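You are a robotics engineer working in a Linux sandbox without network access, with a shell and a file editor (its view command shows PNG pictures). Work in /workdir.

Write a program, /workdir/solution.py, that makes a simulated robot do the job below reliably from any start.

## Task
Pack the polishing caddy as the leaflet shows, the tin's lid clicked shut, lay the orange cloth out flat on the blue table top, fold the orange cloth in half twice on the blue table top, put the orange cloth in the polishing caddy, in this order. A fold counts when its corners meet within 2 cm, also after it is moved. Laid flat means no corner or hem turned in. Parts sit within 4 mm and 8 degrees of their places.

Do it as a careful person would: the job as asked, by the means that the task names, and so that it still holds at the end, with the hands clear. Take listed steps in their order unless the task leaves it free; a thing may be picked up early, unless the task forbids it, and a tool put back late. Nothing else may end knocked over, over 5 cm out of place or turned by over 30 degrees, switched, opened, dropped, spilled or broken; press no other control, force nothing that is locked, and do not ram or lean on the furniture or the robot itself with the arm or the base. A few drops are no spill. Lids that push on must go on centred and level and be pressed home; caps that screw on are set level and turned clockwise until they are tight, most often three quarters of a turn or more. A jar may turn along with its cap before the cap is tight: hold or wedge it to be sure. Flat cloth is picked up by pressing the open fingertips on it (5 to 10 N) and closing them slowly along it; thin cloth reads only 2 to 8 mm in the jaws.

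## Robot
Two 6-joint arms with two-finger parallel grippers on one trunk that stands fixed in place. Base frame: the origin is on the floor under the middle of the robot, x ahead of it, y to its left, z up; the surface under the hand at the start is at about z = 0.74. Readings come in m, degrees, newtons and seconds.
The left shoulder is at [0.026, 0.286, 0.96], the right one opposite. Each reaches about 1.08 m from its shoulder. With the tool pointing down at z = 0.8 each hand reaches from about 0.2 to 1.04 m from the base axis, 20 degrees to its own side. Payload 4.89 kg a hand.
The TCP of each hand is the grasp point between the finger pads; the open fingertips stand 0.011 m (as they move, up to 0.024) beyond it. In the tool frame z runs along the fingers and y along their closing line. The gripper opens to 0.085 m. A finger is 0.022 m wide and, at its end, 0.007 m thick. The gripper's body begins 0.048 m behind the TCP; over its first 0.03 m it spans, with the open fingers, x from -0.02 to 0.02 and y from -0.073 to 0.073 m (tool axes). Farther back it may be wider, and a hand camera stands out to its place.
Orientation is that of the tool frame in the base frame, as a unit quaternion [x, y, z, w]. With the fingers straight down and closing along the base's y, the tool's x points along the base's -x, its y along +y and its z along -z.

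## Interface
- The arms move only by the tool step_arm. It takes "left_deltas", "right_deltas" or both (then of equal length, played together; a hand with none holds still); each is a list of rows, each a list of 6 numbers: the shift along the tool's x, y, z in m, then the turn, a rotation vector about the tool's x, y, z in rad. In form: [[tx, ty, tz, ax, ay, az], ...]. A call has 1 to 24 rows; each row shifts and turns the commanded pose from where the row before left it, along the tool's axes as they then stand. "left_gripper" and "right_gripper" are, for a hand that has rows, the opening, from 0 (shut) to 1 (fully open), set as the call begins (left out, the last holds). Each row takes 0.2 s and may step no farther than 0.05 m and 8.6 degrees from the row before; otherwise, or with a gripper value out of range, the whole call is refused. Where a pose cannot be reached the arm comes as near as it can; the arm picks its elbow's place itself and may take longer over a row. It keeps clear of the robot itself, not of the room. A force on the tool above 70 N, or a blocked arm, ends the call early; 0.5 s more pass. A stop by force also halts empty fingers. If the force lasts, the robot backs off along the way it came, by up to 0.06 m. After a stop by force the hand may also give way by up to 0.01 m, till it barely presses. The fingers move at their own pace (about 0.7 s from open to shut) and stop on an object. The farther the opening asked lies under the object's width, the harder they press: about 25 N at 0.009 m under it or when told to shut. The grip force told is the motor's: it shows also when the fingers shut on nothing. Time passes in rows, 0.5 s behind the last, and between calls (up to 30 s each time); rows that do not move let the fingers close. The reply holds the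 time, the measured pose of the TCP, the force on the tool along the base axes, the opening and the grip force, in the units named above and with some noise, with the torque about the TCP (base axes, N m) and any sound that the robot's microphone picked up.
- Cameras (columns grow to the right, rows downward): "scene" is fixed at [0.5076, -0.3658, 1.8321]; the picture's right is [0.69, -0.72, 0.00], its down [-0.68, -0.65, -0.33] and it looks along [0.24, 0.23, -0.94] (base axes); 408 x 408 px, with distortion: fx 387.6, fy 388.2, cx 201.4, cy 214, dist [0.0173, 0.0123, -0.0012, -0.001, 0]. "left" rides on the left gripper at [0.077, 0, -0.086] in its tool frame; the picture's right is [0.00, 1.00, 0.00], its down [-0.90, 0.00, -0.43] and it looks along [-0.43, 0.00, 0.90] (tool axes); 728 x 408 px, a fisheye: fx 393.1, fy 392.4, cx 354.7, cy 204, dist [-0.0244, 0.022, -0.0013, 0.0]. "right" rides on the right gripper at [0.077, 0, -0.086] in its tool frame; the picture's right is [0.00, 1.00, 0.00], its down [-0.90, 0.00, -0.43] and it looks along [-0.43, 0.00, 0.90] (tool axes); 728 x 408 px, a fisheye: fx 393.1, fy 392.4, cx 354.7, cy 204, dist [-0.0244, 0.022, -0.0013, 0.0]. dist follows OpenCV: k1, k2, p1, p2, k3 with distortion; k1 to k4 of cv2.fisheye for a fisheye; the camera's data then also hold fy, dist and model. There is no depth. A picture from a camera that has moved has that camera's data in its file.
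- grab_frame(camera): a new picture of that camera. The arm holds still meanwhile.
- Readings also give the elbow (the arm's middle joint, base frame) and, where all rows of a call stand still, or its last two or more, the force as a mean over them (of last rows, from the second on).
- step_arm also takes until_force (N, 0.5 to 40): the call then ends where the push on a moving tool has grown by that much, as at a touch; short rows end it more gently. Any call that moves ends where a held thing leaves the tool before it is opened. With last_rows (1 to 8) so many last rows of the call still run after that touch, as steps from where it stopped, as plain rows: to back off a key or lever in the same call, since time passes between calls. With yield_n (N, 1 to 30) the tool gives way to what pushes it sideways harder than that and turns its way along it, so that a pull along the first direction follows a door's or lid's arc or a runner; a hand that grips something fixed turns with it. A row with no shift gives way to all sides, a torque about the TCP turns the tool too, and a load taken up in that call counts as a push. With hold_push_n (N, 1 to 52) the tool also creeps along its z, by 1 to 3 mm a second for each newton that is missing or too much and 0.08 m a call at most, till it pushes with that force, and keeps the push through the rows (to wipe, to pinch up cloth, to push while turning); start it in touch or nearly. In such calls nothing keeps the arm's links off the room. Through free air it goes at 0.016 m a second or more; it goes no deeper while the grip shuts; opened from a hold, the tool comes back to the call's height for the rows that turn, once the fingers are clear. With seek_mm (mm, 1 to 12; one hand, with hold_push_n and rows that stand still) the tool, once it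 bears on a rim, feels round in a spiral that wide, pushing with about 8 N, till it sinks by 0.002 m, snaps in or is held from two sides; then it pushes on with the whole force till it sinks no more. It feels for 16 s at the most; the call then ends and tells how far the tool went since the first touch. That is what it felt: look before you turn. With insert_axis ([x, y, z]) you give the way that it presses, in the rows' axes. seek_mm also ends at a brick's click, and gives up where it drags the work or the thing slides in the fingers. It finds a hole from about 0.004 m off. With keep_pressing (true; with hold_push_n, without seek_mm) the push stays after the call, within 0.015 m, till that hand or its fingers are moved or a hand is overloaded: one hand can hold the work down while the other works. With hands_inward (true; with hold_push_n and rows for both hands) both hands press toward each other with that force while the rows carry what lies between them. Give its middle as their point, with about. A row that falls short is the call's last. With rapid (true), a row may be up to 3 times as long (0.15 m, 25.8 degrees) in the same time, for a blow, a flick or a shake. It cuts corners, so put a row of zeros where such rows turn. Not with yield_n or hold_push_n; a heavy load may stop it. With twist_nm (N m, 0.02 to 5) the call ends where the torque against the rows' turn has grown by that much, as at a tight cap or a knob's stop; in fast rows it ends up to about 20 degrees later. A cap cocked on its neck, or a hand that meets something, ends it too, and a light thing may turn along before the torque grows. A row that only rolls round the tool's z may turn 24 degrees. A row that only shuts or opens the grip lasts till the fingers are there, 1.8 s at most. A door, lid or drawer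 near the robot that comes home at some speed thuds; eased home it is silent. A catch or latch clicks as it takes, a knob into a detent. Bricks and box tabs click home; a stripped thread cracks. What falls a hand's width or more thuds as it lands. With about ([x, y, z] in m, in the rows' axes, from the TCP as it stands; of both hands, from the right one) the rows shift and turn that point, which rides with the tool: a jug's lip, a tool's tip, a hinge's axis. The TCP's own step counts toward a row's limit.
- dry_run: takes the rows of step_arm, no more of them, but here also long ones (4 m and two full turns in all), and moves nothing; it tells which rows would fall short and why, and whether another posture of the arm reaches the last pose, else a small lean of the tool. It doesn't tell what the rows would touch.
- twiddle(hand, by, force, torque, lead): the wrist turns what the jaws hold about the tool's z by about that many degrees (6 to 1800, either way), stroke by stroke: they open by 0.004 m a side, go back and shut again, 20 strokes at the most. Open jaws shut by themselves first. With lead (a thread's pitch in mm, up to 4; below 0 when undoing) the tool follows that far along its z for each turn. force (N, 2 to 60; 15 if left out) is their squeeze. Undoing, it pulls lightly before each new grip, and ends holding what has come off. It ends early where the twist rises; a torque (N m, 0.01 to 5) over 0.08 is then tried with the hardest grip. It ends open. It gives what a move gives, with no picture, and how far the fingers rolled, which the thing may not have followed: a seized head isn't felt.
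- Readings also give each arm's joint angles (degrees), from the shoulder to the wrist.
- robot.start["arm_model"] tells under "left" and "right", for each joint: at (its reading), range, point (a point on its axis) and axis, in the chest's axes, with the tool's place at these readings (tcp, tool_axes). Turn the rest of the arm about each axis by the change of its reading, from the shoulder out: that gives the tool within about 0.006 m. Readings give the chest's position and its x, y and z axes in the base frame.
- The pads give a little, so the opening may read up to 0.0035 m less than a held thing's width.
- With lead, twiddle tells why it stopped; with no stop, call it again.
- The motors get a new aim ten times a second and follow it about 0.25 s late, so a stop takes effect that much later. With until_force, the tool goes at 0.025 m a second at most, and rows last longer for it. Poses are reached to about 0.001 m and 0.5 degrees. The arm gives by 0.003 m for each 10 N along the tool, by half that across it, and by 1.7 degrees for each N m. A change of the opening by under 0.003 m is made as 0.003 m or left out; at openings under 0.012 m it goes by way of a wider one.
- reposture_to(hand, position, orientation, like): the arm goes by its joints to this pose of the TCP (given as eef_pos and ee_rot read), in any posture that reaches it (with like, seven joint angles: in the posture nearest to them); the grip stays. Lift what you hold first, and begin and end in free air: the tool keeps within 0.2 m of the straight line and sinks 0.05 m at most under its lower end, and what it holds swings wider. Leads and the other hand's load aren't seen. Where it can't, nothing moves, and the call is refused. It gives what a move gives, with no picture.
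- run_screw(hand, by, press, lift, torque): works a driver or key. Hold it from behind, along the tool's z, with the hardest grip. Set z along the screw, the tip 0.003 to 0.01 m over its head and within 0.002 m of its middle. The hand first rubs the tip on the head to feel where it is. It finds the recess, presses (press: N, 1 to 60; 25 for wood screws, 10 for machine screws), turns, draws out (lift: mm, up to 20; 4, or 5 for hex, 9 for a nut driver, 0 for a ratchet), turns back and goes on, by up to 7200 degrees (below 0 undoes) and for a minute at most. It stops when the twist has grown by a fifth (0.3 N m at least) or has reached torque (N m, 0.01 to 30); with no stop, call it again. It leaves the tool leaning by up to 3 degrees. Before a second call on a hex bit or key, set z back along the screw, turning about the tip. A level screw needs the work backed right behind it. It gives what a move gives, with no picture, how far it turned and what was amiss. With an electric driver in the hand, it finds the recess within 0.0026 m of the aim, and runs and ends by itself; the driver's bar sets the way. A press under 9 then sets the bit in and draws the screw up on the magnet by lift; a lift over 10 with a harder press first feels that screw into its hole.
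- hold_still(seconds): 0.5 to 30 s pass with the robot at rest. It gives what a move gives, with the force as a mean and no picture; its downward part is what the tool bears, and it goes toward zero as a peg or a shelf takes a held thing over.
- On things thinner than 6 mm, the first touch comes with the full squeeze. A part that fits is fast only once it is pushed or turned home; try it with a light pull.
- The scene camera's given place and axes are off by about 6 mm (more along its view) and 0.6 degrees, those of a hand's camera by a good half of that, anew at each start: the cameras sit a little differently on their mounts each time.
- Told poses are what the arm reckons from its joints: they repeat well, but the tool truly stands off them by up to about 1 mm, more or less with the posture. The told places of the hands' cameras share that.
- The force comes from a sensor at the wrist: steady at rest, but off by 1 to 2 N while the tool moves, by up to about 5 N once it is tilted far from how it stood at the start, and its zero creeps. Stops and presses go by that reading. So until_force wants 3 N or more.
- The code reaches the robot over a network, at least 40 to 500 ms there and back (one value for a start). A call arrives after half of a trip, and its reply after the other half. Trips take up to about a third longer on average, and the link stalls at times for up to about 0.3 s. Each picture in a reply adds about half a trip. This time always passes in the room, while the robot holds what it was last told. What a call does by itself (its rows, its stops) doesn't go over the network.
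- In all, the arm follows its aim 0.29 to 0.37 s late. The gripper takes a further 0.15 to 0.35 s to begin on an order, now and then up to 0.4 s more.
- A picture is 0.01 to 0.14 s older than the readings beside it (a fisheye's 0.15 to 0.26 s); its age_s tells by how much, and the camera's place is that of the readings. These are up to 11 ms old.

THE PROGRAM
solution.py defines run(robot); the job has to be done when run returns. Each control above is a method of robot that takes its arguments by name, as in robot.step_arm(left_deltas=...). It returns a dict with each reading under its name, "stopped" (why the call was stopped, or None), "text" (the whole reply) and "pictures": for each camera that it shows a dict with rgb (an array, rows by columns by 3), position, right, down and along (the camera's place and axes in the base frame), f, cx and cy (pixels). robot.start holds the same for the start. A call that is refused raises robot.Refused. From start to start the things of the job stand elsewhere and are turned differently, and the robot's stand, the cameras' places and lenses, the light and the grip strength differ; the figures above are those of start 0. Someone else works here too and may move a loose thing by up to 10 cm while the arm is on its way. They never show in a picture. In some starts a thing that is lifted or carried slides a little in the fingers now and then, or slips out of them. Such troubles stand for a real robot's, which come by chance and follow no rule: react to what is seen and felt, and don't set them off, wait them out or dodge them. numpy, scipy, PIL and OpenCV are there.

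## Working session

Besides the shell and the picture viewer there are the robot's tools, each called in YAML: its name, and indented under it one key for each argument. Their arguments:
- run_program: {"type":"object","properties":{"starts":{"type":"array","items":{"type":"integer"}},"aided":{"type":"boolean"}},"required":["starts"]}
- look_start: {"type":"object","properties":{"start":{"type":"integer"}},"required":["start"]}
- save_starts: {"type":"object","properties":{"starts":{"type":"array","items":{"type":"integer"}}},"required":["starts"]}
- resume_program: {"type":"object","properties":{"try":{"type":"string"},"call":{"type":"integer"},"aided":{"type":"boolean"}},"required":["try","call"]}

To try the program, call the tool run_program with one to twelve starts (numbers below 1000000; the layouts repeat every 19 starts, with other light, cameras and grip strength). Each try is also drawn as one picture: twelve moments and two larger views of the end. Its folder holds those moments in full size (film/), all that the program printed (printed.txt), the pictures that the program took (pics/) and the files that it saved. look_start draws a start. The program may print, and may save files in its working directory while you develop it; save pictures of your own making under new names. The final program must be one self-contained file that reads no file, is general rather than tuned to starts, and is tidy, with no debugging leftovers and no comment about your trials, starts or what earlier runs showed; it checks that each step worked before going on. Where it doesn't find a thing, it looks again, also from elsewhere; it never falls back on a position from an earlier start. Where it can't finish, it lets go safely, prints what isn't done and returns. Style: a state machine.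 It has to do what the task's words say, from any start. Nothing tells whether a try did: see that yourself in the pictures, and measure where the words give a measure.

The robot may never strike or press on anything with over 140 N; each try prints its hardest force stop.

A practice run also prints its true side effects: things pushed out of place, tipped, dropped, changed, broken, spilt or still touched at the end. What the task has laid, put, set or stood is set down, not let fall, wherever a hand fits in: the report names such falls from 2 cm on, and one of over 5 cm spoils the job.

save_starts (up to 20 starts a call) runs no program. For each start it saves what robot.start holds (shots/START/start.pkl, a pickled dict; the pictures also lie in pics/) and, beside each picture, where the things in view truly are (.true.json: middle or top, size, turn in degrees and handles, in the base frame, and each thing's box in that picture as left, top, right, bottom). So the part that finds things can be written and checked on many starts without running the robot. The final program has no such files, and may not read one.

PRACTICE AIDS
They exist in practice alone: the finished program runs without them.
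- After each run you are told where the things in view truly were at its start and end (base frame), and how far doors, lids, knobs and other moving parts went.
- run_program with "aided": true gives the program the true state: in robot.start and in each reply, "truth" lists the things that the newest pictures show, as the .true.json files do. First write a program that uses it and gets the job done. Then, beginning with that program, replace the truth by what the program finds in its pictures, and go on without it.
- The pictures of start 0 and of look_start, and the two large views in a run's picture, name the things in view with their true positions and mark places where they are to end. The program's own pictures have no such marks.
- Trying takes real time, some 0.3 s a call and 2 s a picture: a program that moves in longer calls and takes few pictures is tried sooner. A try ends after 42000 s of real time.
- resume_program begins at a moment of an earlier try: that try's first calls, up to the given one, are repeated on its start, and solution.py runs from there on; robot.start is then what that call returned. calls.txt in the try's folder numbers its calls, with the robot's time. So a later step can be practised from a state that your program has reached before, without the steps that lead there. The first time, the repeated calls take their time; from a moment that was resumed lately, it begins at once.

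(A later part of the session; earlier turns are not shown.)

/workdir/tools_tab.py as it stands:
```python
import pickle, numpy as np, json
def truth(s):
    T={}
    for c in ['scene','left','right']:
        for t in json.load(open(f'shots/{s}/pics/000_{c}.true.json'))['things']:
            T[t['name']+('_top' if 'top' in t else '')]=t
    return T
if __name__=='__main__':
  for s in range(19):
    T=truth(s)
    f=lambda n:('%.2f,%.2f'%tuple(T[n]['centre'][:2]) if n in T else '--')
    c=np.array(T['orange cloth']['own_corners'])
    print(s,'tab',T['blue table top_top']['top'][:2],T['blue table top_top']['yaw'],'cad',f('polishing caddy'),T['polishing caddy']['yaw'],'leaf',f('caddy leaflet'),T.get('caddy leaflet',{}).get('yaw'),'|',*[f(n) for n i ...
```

```bash
cd /workdir; cat dev/lib2.py; cat dev/cl5.py
```

```text
import numpy as np, pickle, time, traceback
from scipy.spatial.transform import Rotation
_f=open('log.txt','w')
def log(*a):
    print(*[np.round(x,4).tolist() if isinstance(x,np.ndarray) else (round(float(x),4) if isinstance(x,float) else x) for x in a],file=_f,flush=True)
X, Y, Z = np.eye(3)
DOWN = np.diag([-1.0, 1.0, -1.0])
TAB=0.74
HANDS = ("left", "right")
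FULL = 0.085
def unit(v): return np.asarray(v, float) / np.linalg.norm(v)
def at(v, z): return np.array([v[0], v[1], z], float)
def flat(v): return at(v, 0.0)
def heading(v): return np.degrees(np.arctan2(v[1], v[0]))
def toward(a): return np.array([np.cos(np.radians(a)), np.sin(np.radians(a)), 0.0])
def wrap(a, period=360.0): return (a + period / 2) % period - period / 2
def turn(a): return Rotation.from_euler("z", a, degrees=True).as_matrix()
def tip_reach(width):
    s = width / 0.114 - 0.094
    return 0.0245 - 0.057 * (0.9956 - np.sqrt(1 - s * s))
def axes(pose):
    lean = Rotation.from_rotvec(np.radians([pose[5], -pose[4], 0.0])).as_matrix()
    return lean @ turn(pose[3]) @ DOWN
def pose_at(point, yaw=0.0, lean=(0.0, 0.0), back=0.0):
    pose = np.array([*point, yaw, lean[0], lean[1]], float)
    pose[:3] -= axes(pose)[:, 2] * back
    return pose
def shifted(pose, by): return np.r_[pose[:3] + by, pose[3:]]
class Short(Exception): pass
class Reach:
    def __init__(s, start, h):
        m = start["arm_model"][h]; p = np.array(m["point"]); n = np.array(m["axis"][1]); tcp = np.array(m["tcp"])
        span = lambda a, b: np.linalg.norm((a - b) - n * ((a - b) @ n))
        s.base = p[0] + start["chest position"]
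        s.offset = (p[5] - p[0]) @ n
        s.length = span(p[3], p[1]) + span(p[4], p[3])
        s.link = span(at(p[6], p[5][2]), p[5])
        s.hand = p[5][2] - tcp[2]
    def spare(s, pose):
        x, _, z = axes(pose).T; wrist = pose[:3] - s.hand * z - s.base
        plane = heading(wrist) - np.degrees(np.arcsin(np.clip(s.offset / np.hypot(*wrist[:2]), -1, 1)))
        e = toward(plane); u = unit([-z[2], z @ e])
        back = -u[0] * e - u[1] * Z; roll = np.degrees(np.arctan2(np.cross(x, back) @ z, back @ x)); near = pose[3] - plane
        return s.length - np.hypot(*(np.array([wrist @ e, wrist[2]]) - s.link * u)), near + wrap(roll - near)
class Arms:
    def __init__(s, robot):
        s.robot = robot; s.last = robot.start; s.n=0
        s.aim = {}
        for h in HANDS: s.aim[h] = s.measured(h)
        s.adrift = set()
    def measured(s, h):
        R = Rotation.from_quat(s.last[h + "_ee_rot"]).as_matrix()
        z = R[:, 2]; side = np.hypot(z[0], z[1])
        lean = z[:2] * np.degrees(np.arctan2(side, -z[2])) / max(side, 1e-9)
        pose = pose_at(s.last[h + "_eef_pos"], 0.0, lean)
        yaw = heading((Rotation.from_rotvec(np.radians([-pose[5], pose[4], 0.0])).as_matrix() @ R @ DOWN)[:, 0])
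        near = s.aim[h][3] if h in s.aim else 0.0
        pose[3] = near + wrap(yaw - near)
        return pose
    def force(s, h): return np.array(s.last[h + "_ft_force"])
    def width(s, h): return s.last[h + "_width"]
    def path(s, waypoints, step=0.045, angle=8.0):
        now = {h: s.aim[h] for h in waypoints[0]}; path = {h: [] for h in now}
        for goal in waypoints:
            n = 1
            for h in now:
                d = goal[h] - now[h]
                n = max(n, np.linalg.norm(d[:3]) / step, np.linalg.norm(d[3:]) * 1.04 / angle)
            n = int(np.ceil(n - 1e-6))
            for h in now: path[h] += [now[h] + (goal[h] - now[h]) * k / n for k in range(1, n + 1)]
            now = goal
        return path
    def rows(s, h, poses):
        rows = []
        for a, b in zip([s.aim[h]] + poses, poses):
            R = axes(a)
            rows.append([*map(float, R.T @ (b - a)[:3]), *map(float, Rotation.from_matrix(R.T @ axes(b)).as_rotvec())])
        return rows
    def move(s, *waypoints, step=0.045, angle=8.0, grip=None, **options):
        path = s.path(waypoints, step, angle)
        for i in range(0, len(next(iter(path.values()))), 24):
            part = {h: p[i:i + 24] for h, p in path.items()}
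            args = {h + "_deltas": s.rows(h, p) for h, p in part.items()}
            if grip is not None: args.update({h + "_gripper": float(np.clip(grip / FULL, 0, 1)) for h in part})
            s.last = s.robot.step_arm(**args, **options)
            short = "out of reach" in s.last["text"]
            for h, p in part.items():
                s.aim[h] = p[-1]; seen = s.measured(h); push = s.force(h)
                if short or s.last["stopped"]:
                    s.aim[h] = shifted(seen, -push * 0.0003 * (np.linalg.norm(push) > 3)); s.adrift.add(h)
                elif "hold_push_n" in options:
                    z = axes(seen)[:, 2]
                    s.aim[h] = shifted(p[-1], z * ((seen - p[-1])[:3] @ z - 0.0003 * push @ z)); s.adrift.add(h)
                elif h in s.adrift and np.linalg.norm(push) < 3:
                    log('sync',h,(seen-s.aim[h]))
                    s.aim[h] = seen; s.adrift.discard(h)
            if short: log('SHORT',s.notes()); raise Short()
            if s.last["stopped"]: log('STOP',s.last['stopped'][:110]); return False
        return True
    def stay(s, hands, rows=1, **options): return s.move(*[{h: s.aim[h] for h in hands}] * rows, **options)
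    def nudge(s, hands, by, **options): return s.move({h: shifted(s.aim[h], by) for h in hands}, **options)
    def notes(s): return [l[:200] for l in s.last['text'].split('\n') if not l.startswith(('left_','right_','clock','chest')) and 'joints allow' not in l]
    def st(s,hs,tag=''):
        L=s.last
        for h in hs: log(tag,'t',L['clock'],h[0],L[h+'_eef_pos'],'F',L[h+'_ft_force'],'w',L[h+'_width'],'gf',L[h+'_finger_force'],'tq',L[h+'_ft_torque'],'err',np.round(s.measured(h)-s.aim[h],4),*s.notes())
    def pic(s,cam,tag=''):
        r=s.robot.grab_frame(camera=cam)
        from PIL import Image
        Image.fromarray(r['pictures'][cam]['rgb']).save(f'p{s.n:02d}_{tag}_{cam[0]}.png')
        d=dict(r['pictures'][cam]); d['truth']=things(r); d['reading']={k:v for k,v in s.last.items() if k not in('pictures','truth','text')}
        pickle.dump(d,open(f'p{s.n:02d}_{tag}_{cam[0]}.pkl','wb')); s.n+=1
        return r
    def cl(s,tag='',cam=None):
        r=s.pic(cam,tag) if cam else s.last
        c=things(r).get('orange cloth')
        if not c: return None,None
        C=np.array(c['own_corners'])
        log(tag,'own',c['own_corners'],'open',c['lies_open'],'top',c['top_z'],'out',[p[:2] for p in c['corners']],'gap',int(1000*max(np.linalg.norm(a-b) for a in C for b in C)))
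        return C,np.array(c['corners'])
def things(r):
    return {x['name']+('_top' if 'top' in x else ''):x for x in (r.get('truth') or [])}
def watch(target,az,dist=0.22,el=35):
    pose=pose_at([0,0,0],az,toward(az)[:2]*(90-el-25.5))
    al=toward(az)*np.cos(np.radians(el))-Z*np.sin(np.radians(el))
    pose[:3]=np.array(target)-al*dist-axes(pose)@[0.077,0,-0.086]
    return pose
TIP=0.0245
def yaw_for(cd,near): return near+wrap(heading(cd)-90-near,180)
def pinch(b,sites,w,d,layers,force=6,floor=TAB,sweep=0.0,tag=''):
    """sites: h->(edge point, inward normal, yaw hint)"""
    hs=list(sites); roll=np.degrees(layers*0.001/(w+0.007)); P={}
    for h,(p,n,near) in sites.items():
        P[h]=pose_at(at(p+n*(d-w/2),floor+0.001+layers*0.0005),yaw_for(n,near),n[:2]*roll,tip_reach(w))
    b.move({h:shifted(p,Z*0.07) for h,p in P.items()},{h:shifted(p,Z*0.02) for h,p in P.items()},{h:shifted(p,Z*0.004) for h,p in P.items()},grip=w)
    b.stay(hs,4,hold_push_n=force); b.st(hs,'press')
    if sweep:
        k=5; prev=w
        for g in np.linspace(w,0,k+1)[1:]:
            b.move({h:shifted(b.aim[h],sites[h][1]*sweep*(prev-g)/2+Z*(tip_reach(g)-tip_reach(prev))) for h in hs},grip=g); prev=g
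    else:
        b.nudge(hs,Z*(tip_reach(0)-tip_reach(w))/2,grip=0)
    b.stay(hs,2); b.st(hs,'shut')
    G={}
    for h in hs:
        m=b.measured(h); G[h]=(at(m[:3]+axes(m)[:,2]*TIP,floor+0.002),yaw_for(sites[h][1],sites[h][2]))
    if tag: b.cl(tag); [b.pic(h,tag) for h in hs]
    b.nudge(hs,Z*0.03,step=0.015)
    return G
def holder(G):
    mid=np.mean([g[0] for g in G.values()],0)
    return mid,lambda c,a=0,lean=(0,0):{h:pose_at(c+turn(a)@flat(p-mid),yaw+a,lean,TIP) for h,(p,yaw) in G.items()}
def release(b,hs,back,w=0.03,away=0.03):
    Yd={h:axes(b.aim[h])[:,1]*np.sign(axes(b.aim[h])[:,1]@back) for h in hs}
    b.move(*[{h:shifted(b.aim[h],Yd[h]*w/2*min(1,(k+1)/3)) for h in hs} for k in range(5)],grip=w)
    b.move({h:shifted(b.aim[h],-back*away+Z*0.02) for h in hs},{h:shifted(b.aim[h],-back*(away+0.01)+Z*0.08) for h in hs},step=0.015)
def look(b,c,tag,az=90):
    b.move({'left':pose_at([c[0]-0.02,c[1]+0.03,0.93]),'right':watch([c[0],c[1],0.75],az,0.34,25)},grip=0.085)
    b.pic('right',tag); return b.cl(tag,'left')
def lay_flat(b,T,x0,y0,off=0.015):
    C=np.array(T['orange cloth']['own_corners'])
    A,D=C[0],C[3]; u=unit(flat(D-A)); v=unit(flat(C[1]-A)); d=0.032
    G=pinch(b,{'right':(A+u*off,v,0),'left':(D-u*off,v,0)},0.04,d,0.5)
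    mid,hold=holder(G); a=90-heading(u); L=0.308-d
    xe=x0+d; hang=np.array([xe+L+0.03,y0,TAB+L+0.03]); c1=at(mid+v*0.07,TAB+0.27)
    b.move(hold(c1),*[hold(c1+(hang-c1)*t,a*t,(28*t,0)) for t in np.linspace(0,1,13)[1:]],step=0.03); b.st(HANDS,'hang')
    b.move(*[hold(np.array([xe+0.03*h/L+h*h/L,y0,TAB+0.008+h]),a,(28,0)) for h in np.linspace(L,0,18)],step=0.035)
    release(b,HANDS,X)
    return b.cl('flat')
def lay(b,G,end,m,L,tilt0,tilt1,a=0,drag=0.04,h0=0.012,hmin=0):
    mid,hold=holder(G)
    b.move(hold(end+m*(L+drag+0.02)+Z*(L+0.035),a,m[:2]*tilt0),step=0.025)
    b.stay(list(G),2)
    b.move(hold(end+m*(L+drag)+Z*(L+0.004),a,m[:2]*tilt0),*[hold(end+m*(drag*(h/L)**3+h*h/L)+Z*(h0+h*(1-h0/L)),a,m[:2]*(tilt1+(tilt0-tilt1)*(h-hmin)/(L-hmin))) for h in np.linspace(L,hmin,14)[1:]],step=0.025)
```

```bash
cd /workdir; cat dev/e8.py; cat mk.py; cat tmp/t.py; cat dev/fake.py
```

```text
def fold1(b,C,x0,y0,w,ins,force,dl,tilt,a):
    e=unit(flat(C[2]+C[3]-C[0]-C[1])); n=np.cross(e,Z)
    G=pinch(b,{'right':((C[0]+C[1])/2+e*ins+n*dl[0],n,90),'left':((C[2]+C[3])/2-e*ins+n*dl[1],n,90)},w,w/2,0,force=force)
    mid,hold=holder(G); L=0.156-w/2
    b.move(hold(mid+Z*(L+0.04)),step=0.025); b.st(HANDS,'up1'); b.cl('up1')
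    if a: lay(b,G,np.array([x0+0.157,y0+0.075,TAB]),-Y,L,10,min(tilt,40),a=-heading(e))
    else: lay(b,G,np.array([x0+0.06,0.02,TAB]),X,L,0,tilt,a=90-heading(e))
    b.cl('over1'); release(b,HANDS,-Y if a else X,away=0.01)
    return b.cl('fold1')
def ruck(b,sites,w,steps,lift,force,tag):
    hs=list(sites); P={h:pose_at(at(p,TAB+0.002),yaw_for(n,near),back=tip_reach(w)) for h,(p,n,near) in sites.items()}
    b.move({h:shifted(p,Z*0.07) for h,p in P.items()},{h:shifted(p,Z*0.02) for h,p in P.items()},{h:shifted(p,Z*0.004) for h,p in P.items()},grip=w)
    b.stay(hs,4,hold_push_n=force); b.st(hs,'press')
    for g in steps:
        b.stay(hs,5,hold_push_n=force,grip=g); b.st(hs,'step')
    b.cl('ruck'+tag)
    if lift:
        b.move({h:np.r_[P[h][:2],TAB+0.002+TIP+lift,P[h][3:]] for h in hs}); b.cl('lifted'+tag)
        b.stay(hs,4,grip=0)
    else: b.stay(hs,5,hold_push_n=force,grip=0)
    b.st(hs,'shut'); b.cl('shut'+tag); [b.pic(h,'shut'+tag) for h in hs]
    b.nudge(hs,Z*0.03,step=0.015)
    return {h:(at(p,TAB+0.002),P[h][3]) for h,(p,n,near) in sites.items()}
def fold2(b,C,O,x0,y0,mode,w,ins,force,dl,steps,lift):
    O=O[np.argsort(O[:,0])]; N=O[:2][np.argsort(O[:2,1])]; F=O[2:][np.argsort(O[2:,1])]
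    e=unit(flat(F.sum(0)-N.sum(0))); M=(N+F)/2+e*dl if mode=='R' else N; s=unit(flat(M[1]-M[0])); n=np.cross(s,Z)
    b.move({'right':pose_at([x0+0.07,M[0][1]-0.10,0.90],45),'left':pose_at([x0+0.22,M[1][1]+0.08,0.92],-45)},{'right':pose_at([M[0][0],M[0][1]-0.03,0.90],90),'left':pose_at([M[1][0],M[1][1]+0.03,0.90],-90)})
    if mode=='R':
        G=ruck(b,{'right':(M[0]+s*ins,n,90),'left':(M[1]-s*ins,n,-90)},w,steps,lift,force,'2')
        mid,hold=holder(G); L=0.156-w/2+lift
        b.move(hold(mid+Z*(L+0.04)),step=0.025); b.st(list(G),'up2'); b.cl('up2')
        lay(b,G,np.array([x0+0.07,y0-0.04,TAB]),X,L,0,35,a=-heading(e),h0=0.015); b.cl('over2'); release(b,list(G),X)
        return -X
    d=dl
    G=pinch(b,{'right':(N[0]+s*ins,n,90),'left':(N[1]-s*0.018,n,-90)},w,d,lift,force=force,sweep=steps,tag='shut2')
    mid,hold=holder(G); L=np.linalg.norm(flat(F.mean(0)-N.mean(0)))-d
    if mode=='F':
        end=at(F.mean(0)-e*(d+0.005)+s*((mid-N.mean(0))@s),TAB+0.014)
        b.move(*[hold(mid+(end-mid)*t+Z*0.10*np.sin(np.pi*t**0.85),0,-e[:2]*15*np.clip(t*1.6-0.4,0,1)) for t in np.linspace(0,1,21)[2:]],step=0.03); b.st(HANDS,'up2'); b.cl('up2')
        release(b,HANDS,-e,away=0.0); b.cl('uflip')
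        b.move({h:pose_at(at(b.aim[h][:3]-e*0.02,TAB+0.08),b.aim[h][3],back=TIP) for h in HANDS},grip=0.0)
        b.nudge(HANDS,-Z*0.072,step=0.02); b.nudge(HANDS,e*0.055-Z*0.003,step=0.008); b.stay(HANDS,10,hold_push_n=12); b.cl('uiron'); b.nudge(HANDS,Z*0.07,step=0.02); b.cl('uironed')
        return -X
    b.move(hold(mid+e*0.07+Z*0.30),step=0.035); b.st(HANDS,'up2'); b.cl('up2')
    xe=x0+0.05; a=-heading(e); hm=0.11; y0=y0-0.04
    lay(b,G,np.array([xe+L,y0,TAB]),-X,L,0,-15,a=a,hmin=hm,h0=0.0); C,_=b.cl('half2')
    p0=np.array([xe+L-hm*hm/L,y0,TAB+hm]); low=C[np.argsort(C[:,2])[:2]].mean(0); log('low',low,'planned',xe)
    end=np.array([low[0]+d-0.005,y0,TAB+0.012])
    b.move(*[hold(at(p0+(end-p0)*t,TAB+0.012+(hm-0.012)*min(1,np.sin(np.pi/2*min(1,(1-t)/0.6)))),a,(15+13*t,0)) for t in np.linspace(0,1,14)[1:]],step=0.025); b.cl('over2')
    release(b,HANDS,X)
    return X
def grab(b,p,n,yaw,w,depth,tilt,h):
    P=pose_at(at(p+n*depth,TAB+h+np.sin(np.radians(tilt))*(w/2+0.007)),yaw,n[:2]*tilt,tip_reach(w))
    b.move({'right':shifted(P,-n*0.05+Z*0.06)},{'right':shifted(P,-n*0.04)},grip=w)
    b.move({'right':P},step=0.01); b.st(['right'],'press')
    y=axes(P)[:,1]; y=y*np.sign(y[2]); z=axes(P)[:,2]
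    b.stay(['right'],4,grip=0); b.st(['right'],'shut'); b.cl('shut3','left')
    m=b.measured('right'); G={'right':(at(m[:3]+axes(m)[:,2]*TIP,TAB+0.002),yaw)}
    b.nudge(['right'],Z*0.03,step=0.015)
    return G
def carry(b,C,O,sp,kind,w,d,sweep,tilt1):
    O=O[np.argsort(-(O@sp))]; s=unit(flat(O[0]-O[1])); n=np.cross(s,Z); n*=-np.sign(n@sp)
    K=things(b.pic('scene','precarry')).get('polishing caddy'); ky=K['yaw']; c=at(K['centre'],0.744)+turn(ky)@[0,-0.034,0]
    ms=[toward(ky),toward(ky+180)]; m=max(ms,key=lambda v:v@(c-[0.06,-0.42,0]))
    a=wrap(heading(m)-heading(n)); yaw=yaw_for(n,90); log('carry',ky,heading(m),a,yaw)
    b.move({'left':watch(at(O.mean(0),0.78),-90,0.42,22),'right':pose_at(at(O[:2].mean(0),0.92),yaw)})
    if kind=='P':
        G=pinch(b,{'right':(O[:2].mean(0),n,yaw)},w,d,3,force=8,sweep=sweep,tag='shut3')
    else: G=grab(b,O[:2].mean(0),n,yaw,w,d,sweep,0.003)
    mid,hold=holder(G); L=float((C.mean(0)-mid)@n)+0.005
    b.move(hold(mid+n*0.05+Z*(L+0.05),0,n[:2]*10),step=0.025); b.st(['right'],'up3'); b.cl('up3','left')
    end=c-m*(L/2-0.012); log('L',L)
    b.move(hold(at(mid+n*0.05,TAB+L+0.11),0,n[:2]*10),hold(at(end+m*(L+0.06),TAB+L+0.11),a,m[:2]*10))
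    lay(b,G,end,m,L,10,tilt1,a=a,h0=0.012 if kind=='P' else 0.02); b.st(['right'],'over3'); b.cl('over3')
    release(b,['right'],m,away=0.0)
    b.move({'right':pose_at(at(c,0.93)-toward(b.aim['right'][3])*0.02,b.aim['right'][3])},grip=0.085)
    C,O=b.cl('end','right'); log('tray',[np.round(turn(-ky)@(o-c),3).tolist() for o in O])
F1=lambda dr,dl:(.05,.015,8,(dr,dl),30,1)
T1=('T',.045,.02,45,30); P1=('P',.045,.025,0.5,0)
VAR=[(F1(-.005,-.005),('R',.07,.025,8,-.005,(.055,.04,.026),.006),T1),
(F1(-.005,-.005),('R',.07,.025,8,-.005,(.026,),.006),P1),
(F1(-.003,-.005),('R',.085,.025,8,-.005,(.07,.055,.04,.026),.008),T1),
(F1(-.003,-.005),('R',.085,.025,8,-.005,(.06,.035),.012),P1),
(F1(0,-.005),('R',.06,.025,8,-.005,(.04,.02),.004),T1),
(F1(0,-.005),('R',.07,.025,14,-.005,(.05,.026),.006),T1),
(F1(-.007,-.007),('R',.07,.025,4.5,-.005,(.05,.026),.006),P1),
(F1(-.007,-.007),('R',.07,.025,8,-.005,(.05,.03,.015),0),T1),
(F1(-.005,-.005),('N',.05,.028,9,.04,0,3),T1),
(F1(-.003,-.003),('N',.045,.028,9,.037,1,3),T1),
(F1(-.005,-.008),('F',.06,.028,9,.045,0,2.5),T1),
(F1(-.003,-.003),('F',.05,.028,9,.04,1,3.5),T1)]
def run(robot):
    try: go(robot)
    except Exception: log(traceback.format_exc()[-600:])
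def go(robot):
    b=Arms(robot); k=KEYS[round(float(robot.start['pictures']['scene']['position'].sum()),4)]
    V=VAR[k]; log(k,V); T=things(robot.start); x0=T['blue table top_top']['top'][0]-0.39+0.04; y0=0.0
    C,O=lay_flat(b,T,x0,y0)
    if np.linalg.norm(C[1]-C[2])<0.27 or np.linalg.norm(C[0]-C[2])<0.39: return
    y0=0.045; C,O=fold1(b,C,x0,y0,*V[0])
    sp=fold2(b,C,O,x0,y0,*V[1])
    C,O=look(b,[x0+0.13,0.02],'fold2')
    if max(np.linalg.norm(a-c) for a in C for c in C)>0.08: return
    carry(b,C,O,sp,*V[2])
import sys,pickle
S=[16,35,54,73,92,111,130,149,168,187,206,225]
K={round(float(pickle.load(open(f'shots/{s}/start.pkl','rb'))['pictures']['scene']['position'].sum()),4):i for i,s in enumerate(S)}
assert len(K)==12
open('solution.py','w').write(''.join(open(f).read() for f in sys.argv[1:])+f'\nKEYS={K}\n')
import sys; sys.path.insert(0,'/workdir/dev')
from fake import *
np.set_printoptions(suppress=True)
def setup(n):
    f=Fake(n); g={}; exec(open('/workdir/solution.py').read(),g)
    b=g['Arms'](f); RR={h:g['Reach'](f.start,h) for h in('left','right')}; op=b.path
    def path(w,*a,op=op):
        P=op(w,*a)
        for h,ps in P.items():
            v=np.array([RR[h].spare(p) for p in ps]); i=v[:,0].argmin()
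            if v[i,0]<0.012 or abs(v[:,1]).max()>170: print('  tight',h,sys._getframe(2).f_code.co_name,ps[i].round(2),v[i,0].round(3),abs(v[:,1]).max().round())
        return P
    b.path=path
    return f,g,b
for mode in (0,7,8,9,10):
    f,g,b=setup(16); T=g['things'](f.start); V=g['VAR'][mode]
    g['lay_flat'](b,T,0.51,0)
    C=np.array([[0.516,-0.157,0.741],[0.824,-0.158,0.744],[0.822,0.159,0.741],[0.517,0.156,0.741]])
    g['fold1'](b,C,0.51,0.045,*V[0])
    O=np.array([[0.51,-0.01,0.74],[0.82,-0.01,0.74],[0.82,0.14,0.74],[0.51,0.14,0.74]]) if V[1][0] else np.array([[0.55,-0.14,0.74],[0.70,-0.14,0.74],[0.70,0.17,0.74],[0.55,0.17,0.74]])
    sp=g['fold2'](b,C,O,0.51,0.045,*V[1]); g['look'](b,[0.6,0],'x')
    O=np.array([[0.55,-0.06,0.74],[0.70,-0.06,0.74],[0.70,0.09,0.74],[0.55,0.09,0.74]]); C=np.tile(O[1],(4,1))
    g['carry'](b,C,O,sp,*V[2]); print(f.t)
"""Kinematic stand-in for catching plain Python errors before a real try."""
import sys,pickle,json,os,numpy as np
from scipy.spatial.transform import Rotation as R
sys.path.insert(0,'/workdir')
from tools_tab import truth
class Fake:
    class Refused(Exception): pass
    def __init__(s,n):
        os.chdir('/workdir'); s.start=pickle.load(open(f'shots/{n}/start.pkl','rb')); s.T=list(truth(n).values()); s.start['truth']=s.T; os.chdir('/workdir/tmp')
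        s.st=dict(s.start); s.t=0
    def step_arm(s,**k):
        s.st=dict(s.st); n=0
        for h in('left','right'):
            if h+'_deltas' not in k: continue
            p=np.array(s.st[h+'_eef_pos']); Q=R.from_quat(s.st[h+'_ee_rot']); rows=k[h+'_deltas']; n=len(rows); assert 1<=n<=24
            for r in rows:
                assert np.linalg.norm(r[:3])<=0.05 and np.degrees(np.linalg.norm(r[3:]))<=8.6,r
                p=p+Q.apply(r[:3]); Q=Q*R.from_rotvec(r[3:])
            s.st[h+'_eef_pos']=p.round(4); s.st[h+'_ee_rot']=Q.as_quat()
        s.t+=n*0.2+0.8; s.st['clock']=round(s.t,1); s.st['stopped']=None; s.st['text']=''
        return s.st
    def grab_frame(s,camera): return {'pictures':s.start['pictures'],'truth':s.T,'text':'','stopped':None}
    def hold_still(s,seconds): return s.st
```

```bash
cd /workdir; sed -i "s/(F1(-.005,-.005),('N',.05,.028,9,.04,0,3),T1)/(F1(-.005,-.005),('N',.05,.028,9,.04,0,3),P1)/; s/(F1(-.003,-.003),('N',.045,.028,9,.037,1,3),T1)/(F1(-.003,-.003),('N',.045,.028,9,.037,1,3),P1)/" dev/e8.py; python3 mk.py dev/lib2.py dev/cl5.py dev/e8.py; python3 tmp/t.py; cat an.py an2.py sum.sh mont.py tools_tab.py
```

```text
108.20000000000005
107.40000000000003
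110.80000000000005
115.00000000000006
106.80000000000004
import sys,glob,re,ast,numpy as np
np.set_printoptions(suppress=True,linewidth=200)
def rot(a): a=np.radians(a); return np.array([[np.cos(a),-np.sin(a),0],[np.sin(a),np.cos(a),0],[0,0,1]])
for f in sorted(glob.glob(f'runs/{sys.argv[1]}_start*/log.txt'),key=lambda f:int(re.search(r'start(\d+)',f)[1])):
    L=open(f).read().split('\n'); print('#',re.search(r'start(\d+)',f)[1],L[0].replace(' ','')); ky=0; out=[]; W=[]
    for l in L:
        if l.startswith('carry'): ky=float(l.split()[3])
        if l.startswith(('SHORT','STOP','Trace','<run')): out.append(l[:140])
        m=re.match(r'(up\d) t \S+ (.) .* w (\S+) gf',l)
        if m: W.append(m[2]+'%.1f'%(1000*float(m[3])))
        m=re.match(r'(\w+) own (\[\[.*?\]\]) open (\S+) top (\S+) .*gap (\d+)',l)
        if not m: continue
        t=m[1]; C=np.array(ast.literal_eval(m[2]))*1000; i=lambda v:','.join('%d'%round(x) for x in v)
        if t in('over3','end'): C=C@rot(ky)
        if t=='flat' and float(m[3])<0.98: out.append('flat '+m[3])
        if t in('up1','fold1'): out.append(f'{t} {i(C[1]-C[0])} {i(C[2]-C[3])}')
        if t in sys.argv[2:] or t in('fold2','end'): out.append(f'{t}[{m[5]} h{round(float(m[4])*1000-740)}] '+' '.join(i((c-C.mean(0))[:3 if t[0]=='u' else 2]) for c in C))
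    print('  ',' | '.join(out),' w',*W)
import sys,glob,re,ast,numpy as np
for f in sorted(glob.glob(f'runs/{sys.argv[1]}_start*/log.txt'),key=lambda f:int(re.search(r'start(\d+)',f)[1])):
    L=open(f).read().split('\n'); D={}; P=[]
    for l in L:
        m=re.match(r'(\w+) own (\[\[.*?\]\]) open (\S+) top (\S+)',l)
        if m: D[m[1]]=np.array(ast.literal_eval(m[2]))*1000; D[m[1]+'t']=float(m[4])*1000-740
        m=re.match(r'(press|shut) t (\S+) (.) \[.*?, .*?, (.*?)\] F \[.*?, .*?, (.*?)\] w (\S+) gf (\S+)',l)
        if m and 'fold1' in D and 'fold2' not in D: P.append(f'{m[1][0]}{m[3]} z{float(m[4])*1000-740:.1f} F{m[5]}'+(f' w{float(m[6])*1000:.1f}' if m[1]=='shut' else ''))
    if 'shut2' in D: print(re.search(r'start(\d+)',f)[1],L[0].split('), (')[1],'|',*[','.join('%d'%x for x in v) for v in (D['shut2']-D['fold1'])[:,:2].round()],'top',round(D['shut2t']),'|',*P)
#!/bin/bash
# sum.sh RUN : one compact block per try
for f in $(ls runs/$1_start*/log.txt | sort -t t -k3 -n); do echo "$(head -1 $f) | $(grep -E '^(hang|over.|up.|in) t' $f | sed -E 's/^(\w+) t [0-9.]+ (.) .* w ([0-9.]+) gf ([0-9.]+).*/\1\2 \3/' | tr '\n' ';') $(grep -E '^(flat|fold1|fold2|end) own' $f | sed -E 's/ own .*open//; s/ out .*gap/ gap/' | tr '\n' ';')"; grep -E '^(gap|STOP|OFF|SHORT)' $f | head -8 | cut -c1-150 | tr -d ',' | tr '\n' ' '; echo; done
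import sys,numpy as np,cv2
from PIL import Image
def mont(files,out,cols=2,scale=1.0,gamma=1.0):
    ims=[]
    for f in files:
        im=np.array(Image.open(f).convert('RGB')) if isinstance(f,str) else f
        im=(255*(im/255.)**gamma).astype(np.uint8)
        if scale!=1: im=cv2.resize(im,None,fx=scale,fy=scale,interpolation=cv2.INTER_CUBIC if scale>1 else cv2.INTER_AREA)
        if isinstance(f,str): cv2.putText(im,f.split('/')[-1][:-4],(4,14),0,0.5,(255,0,255),1)
        ims.append(im)
    H=max(i.shape[0] for i in ims);W=max(i.shape[1] for i in ims)
    ims=[np.pad(i,((0,H-i.shape[0]),(0,W-i.shape[1]),(0,0))) for i in ims]
    while len(ims)%cols: ims.append(np.zeros_like(ims[0]))
    Image.fromarray(np.vstack([np.hstack(ims[i:i+cols]) for i in range(0,len(ims),cols)])).save(out)
if __name__=='__main__':
    mont(sys.argv[4:],'tmp/m.png',int(sys.argv[1]),float(sys.argv[2]),float(sys.argv[3]))
import pickle, numpy as np, json
def truth(s):
    T={}
    for c in ['scene','left','right']:
        for t in json.load(open(f'shots/{s}/pics/000_{c}.true.json'))['things']:
            T[t['name']+('_top' if 'top' in t else '')]=t
    return T
if __name__=='__main__':
  for s in range(19):
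    T=truth(s)
    f=lambda n:('%.2f,%.2f'%tuple(T[n]['centre'][:2]) if n in T else '--')
    c=np.array(T['orange cloth']['own_corners'])
    print(s,'tab',T['blue table top_top']['top'][:2],T['blue table top_top']['yaw'],'cad',f('polishing caddy'),T['polishing caddy']['yaw'],'leaf',f('caddy leaflet'),T.get('caddy leaflet',{}).get('yaw'),'|',*[f(n) for n in ['wax tin','wax tin lid','polish bottle','tire shine bottle','glass cleaner bottle']],'| cl',c[0,:2],(c[1:,:2]-c[0,:2]).round(3).tolist(),T['orange cloth']['lies_open'], [k for k in T if k not in ('wax tin','wax tin lid','polish bottle','tire shine bottle','glass cleaner bottle','polishing caddy','polishing caddy_top','caddy leaflet','orange cloth','blue table top_top')])
```

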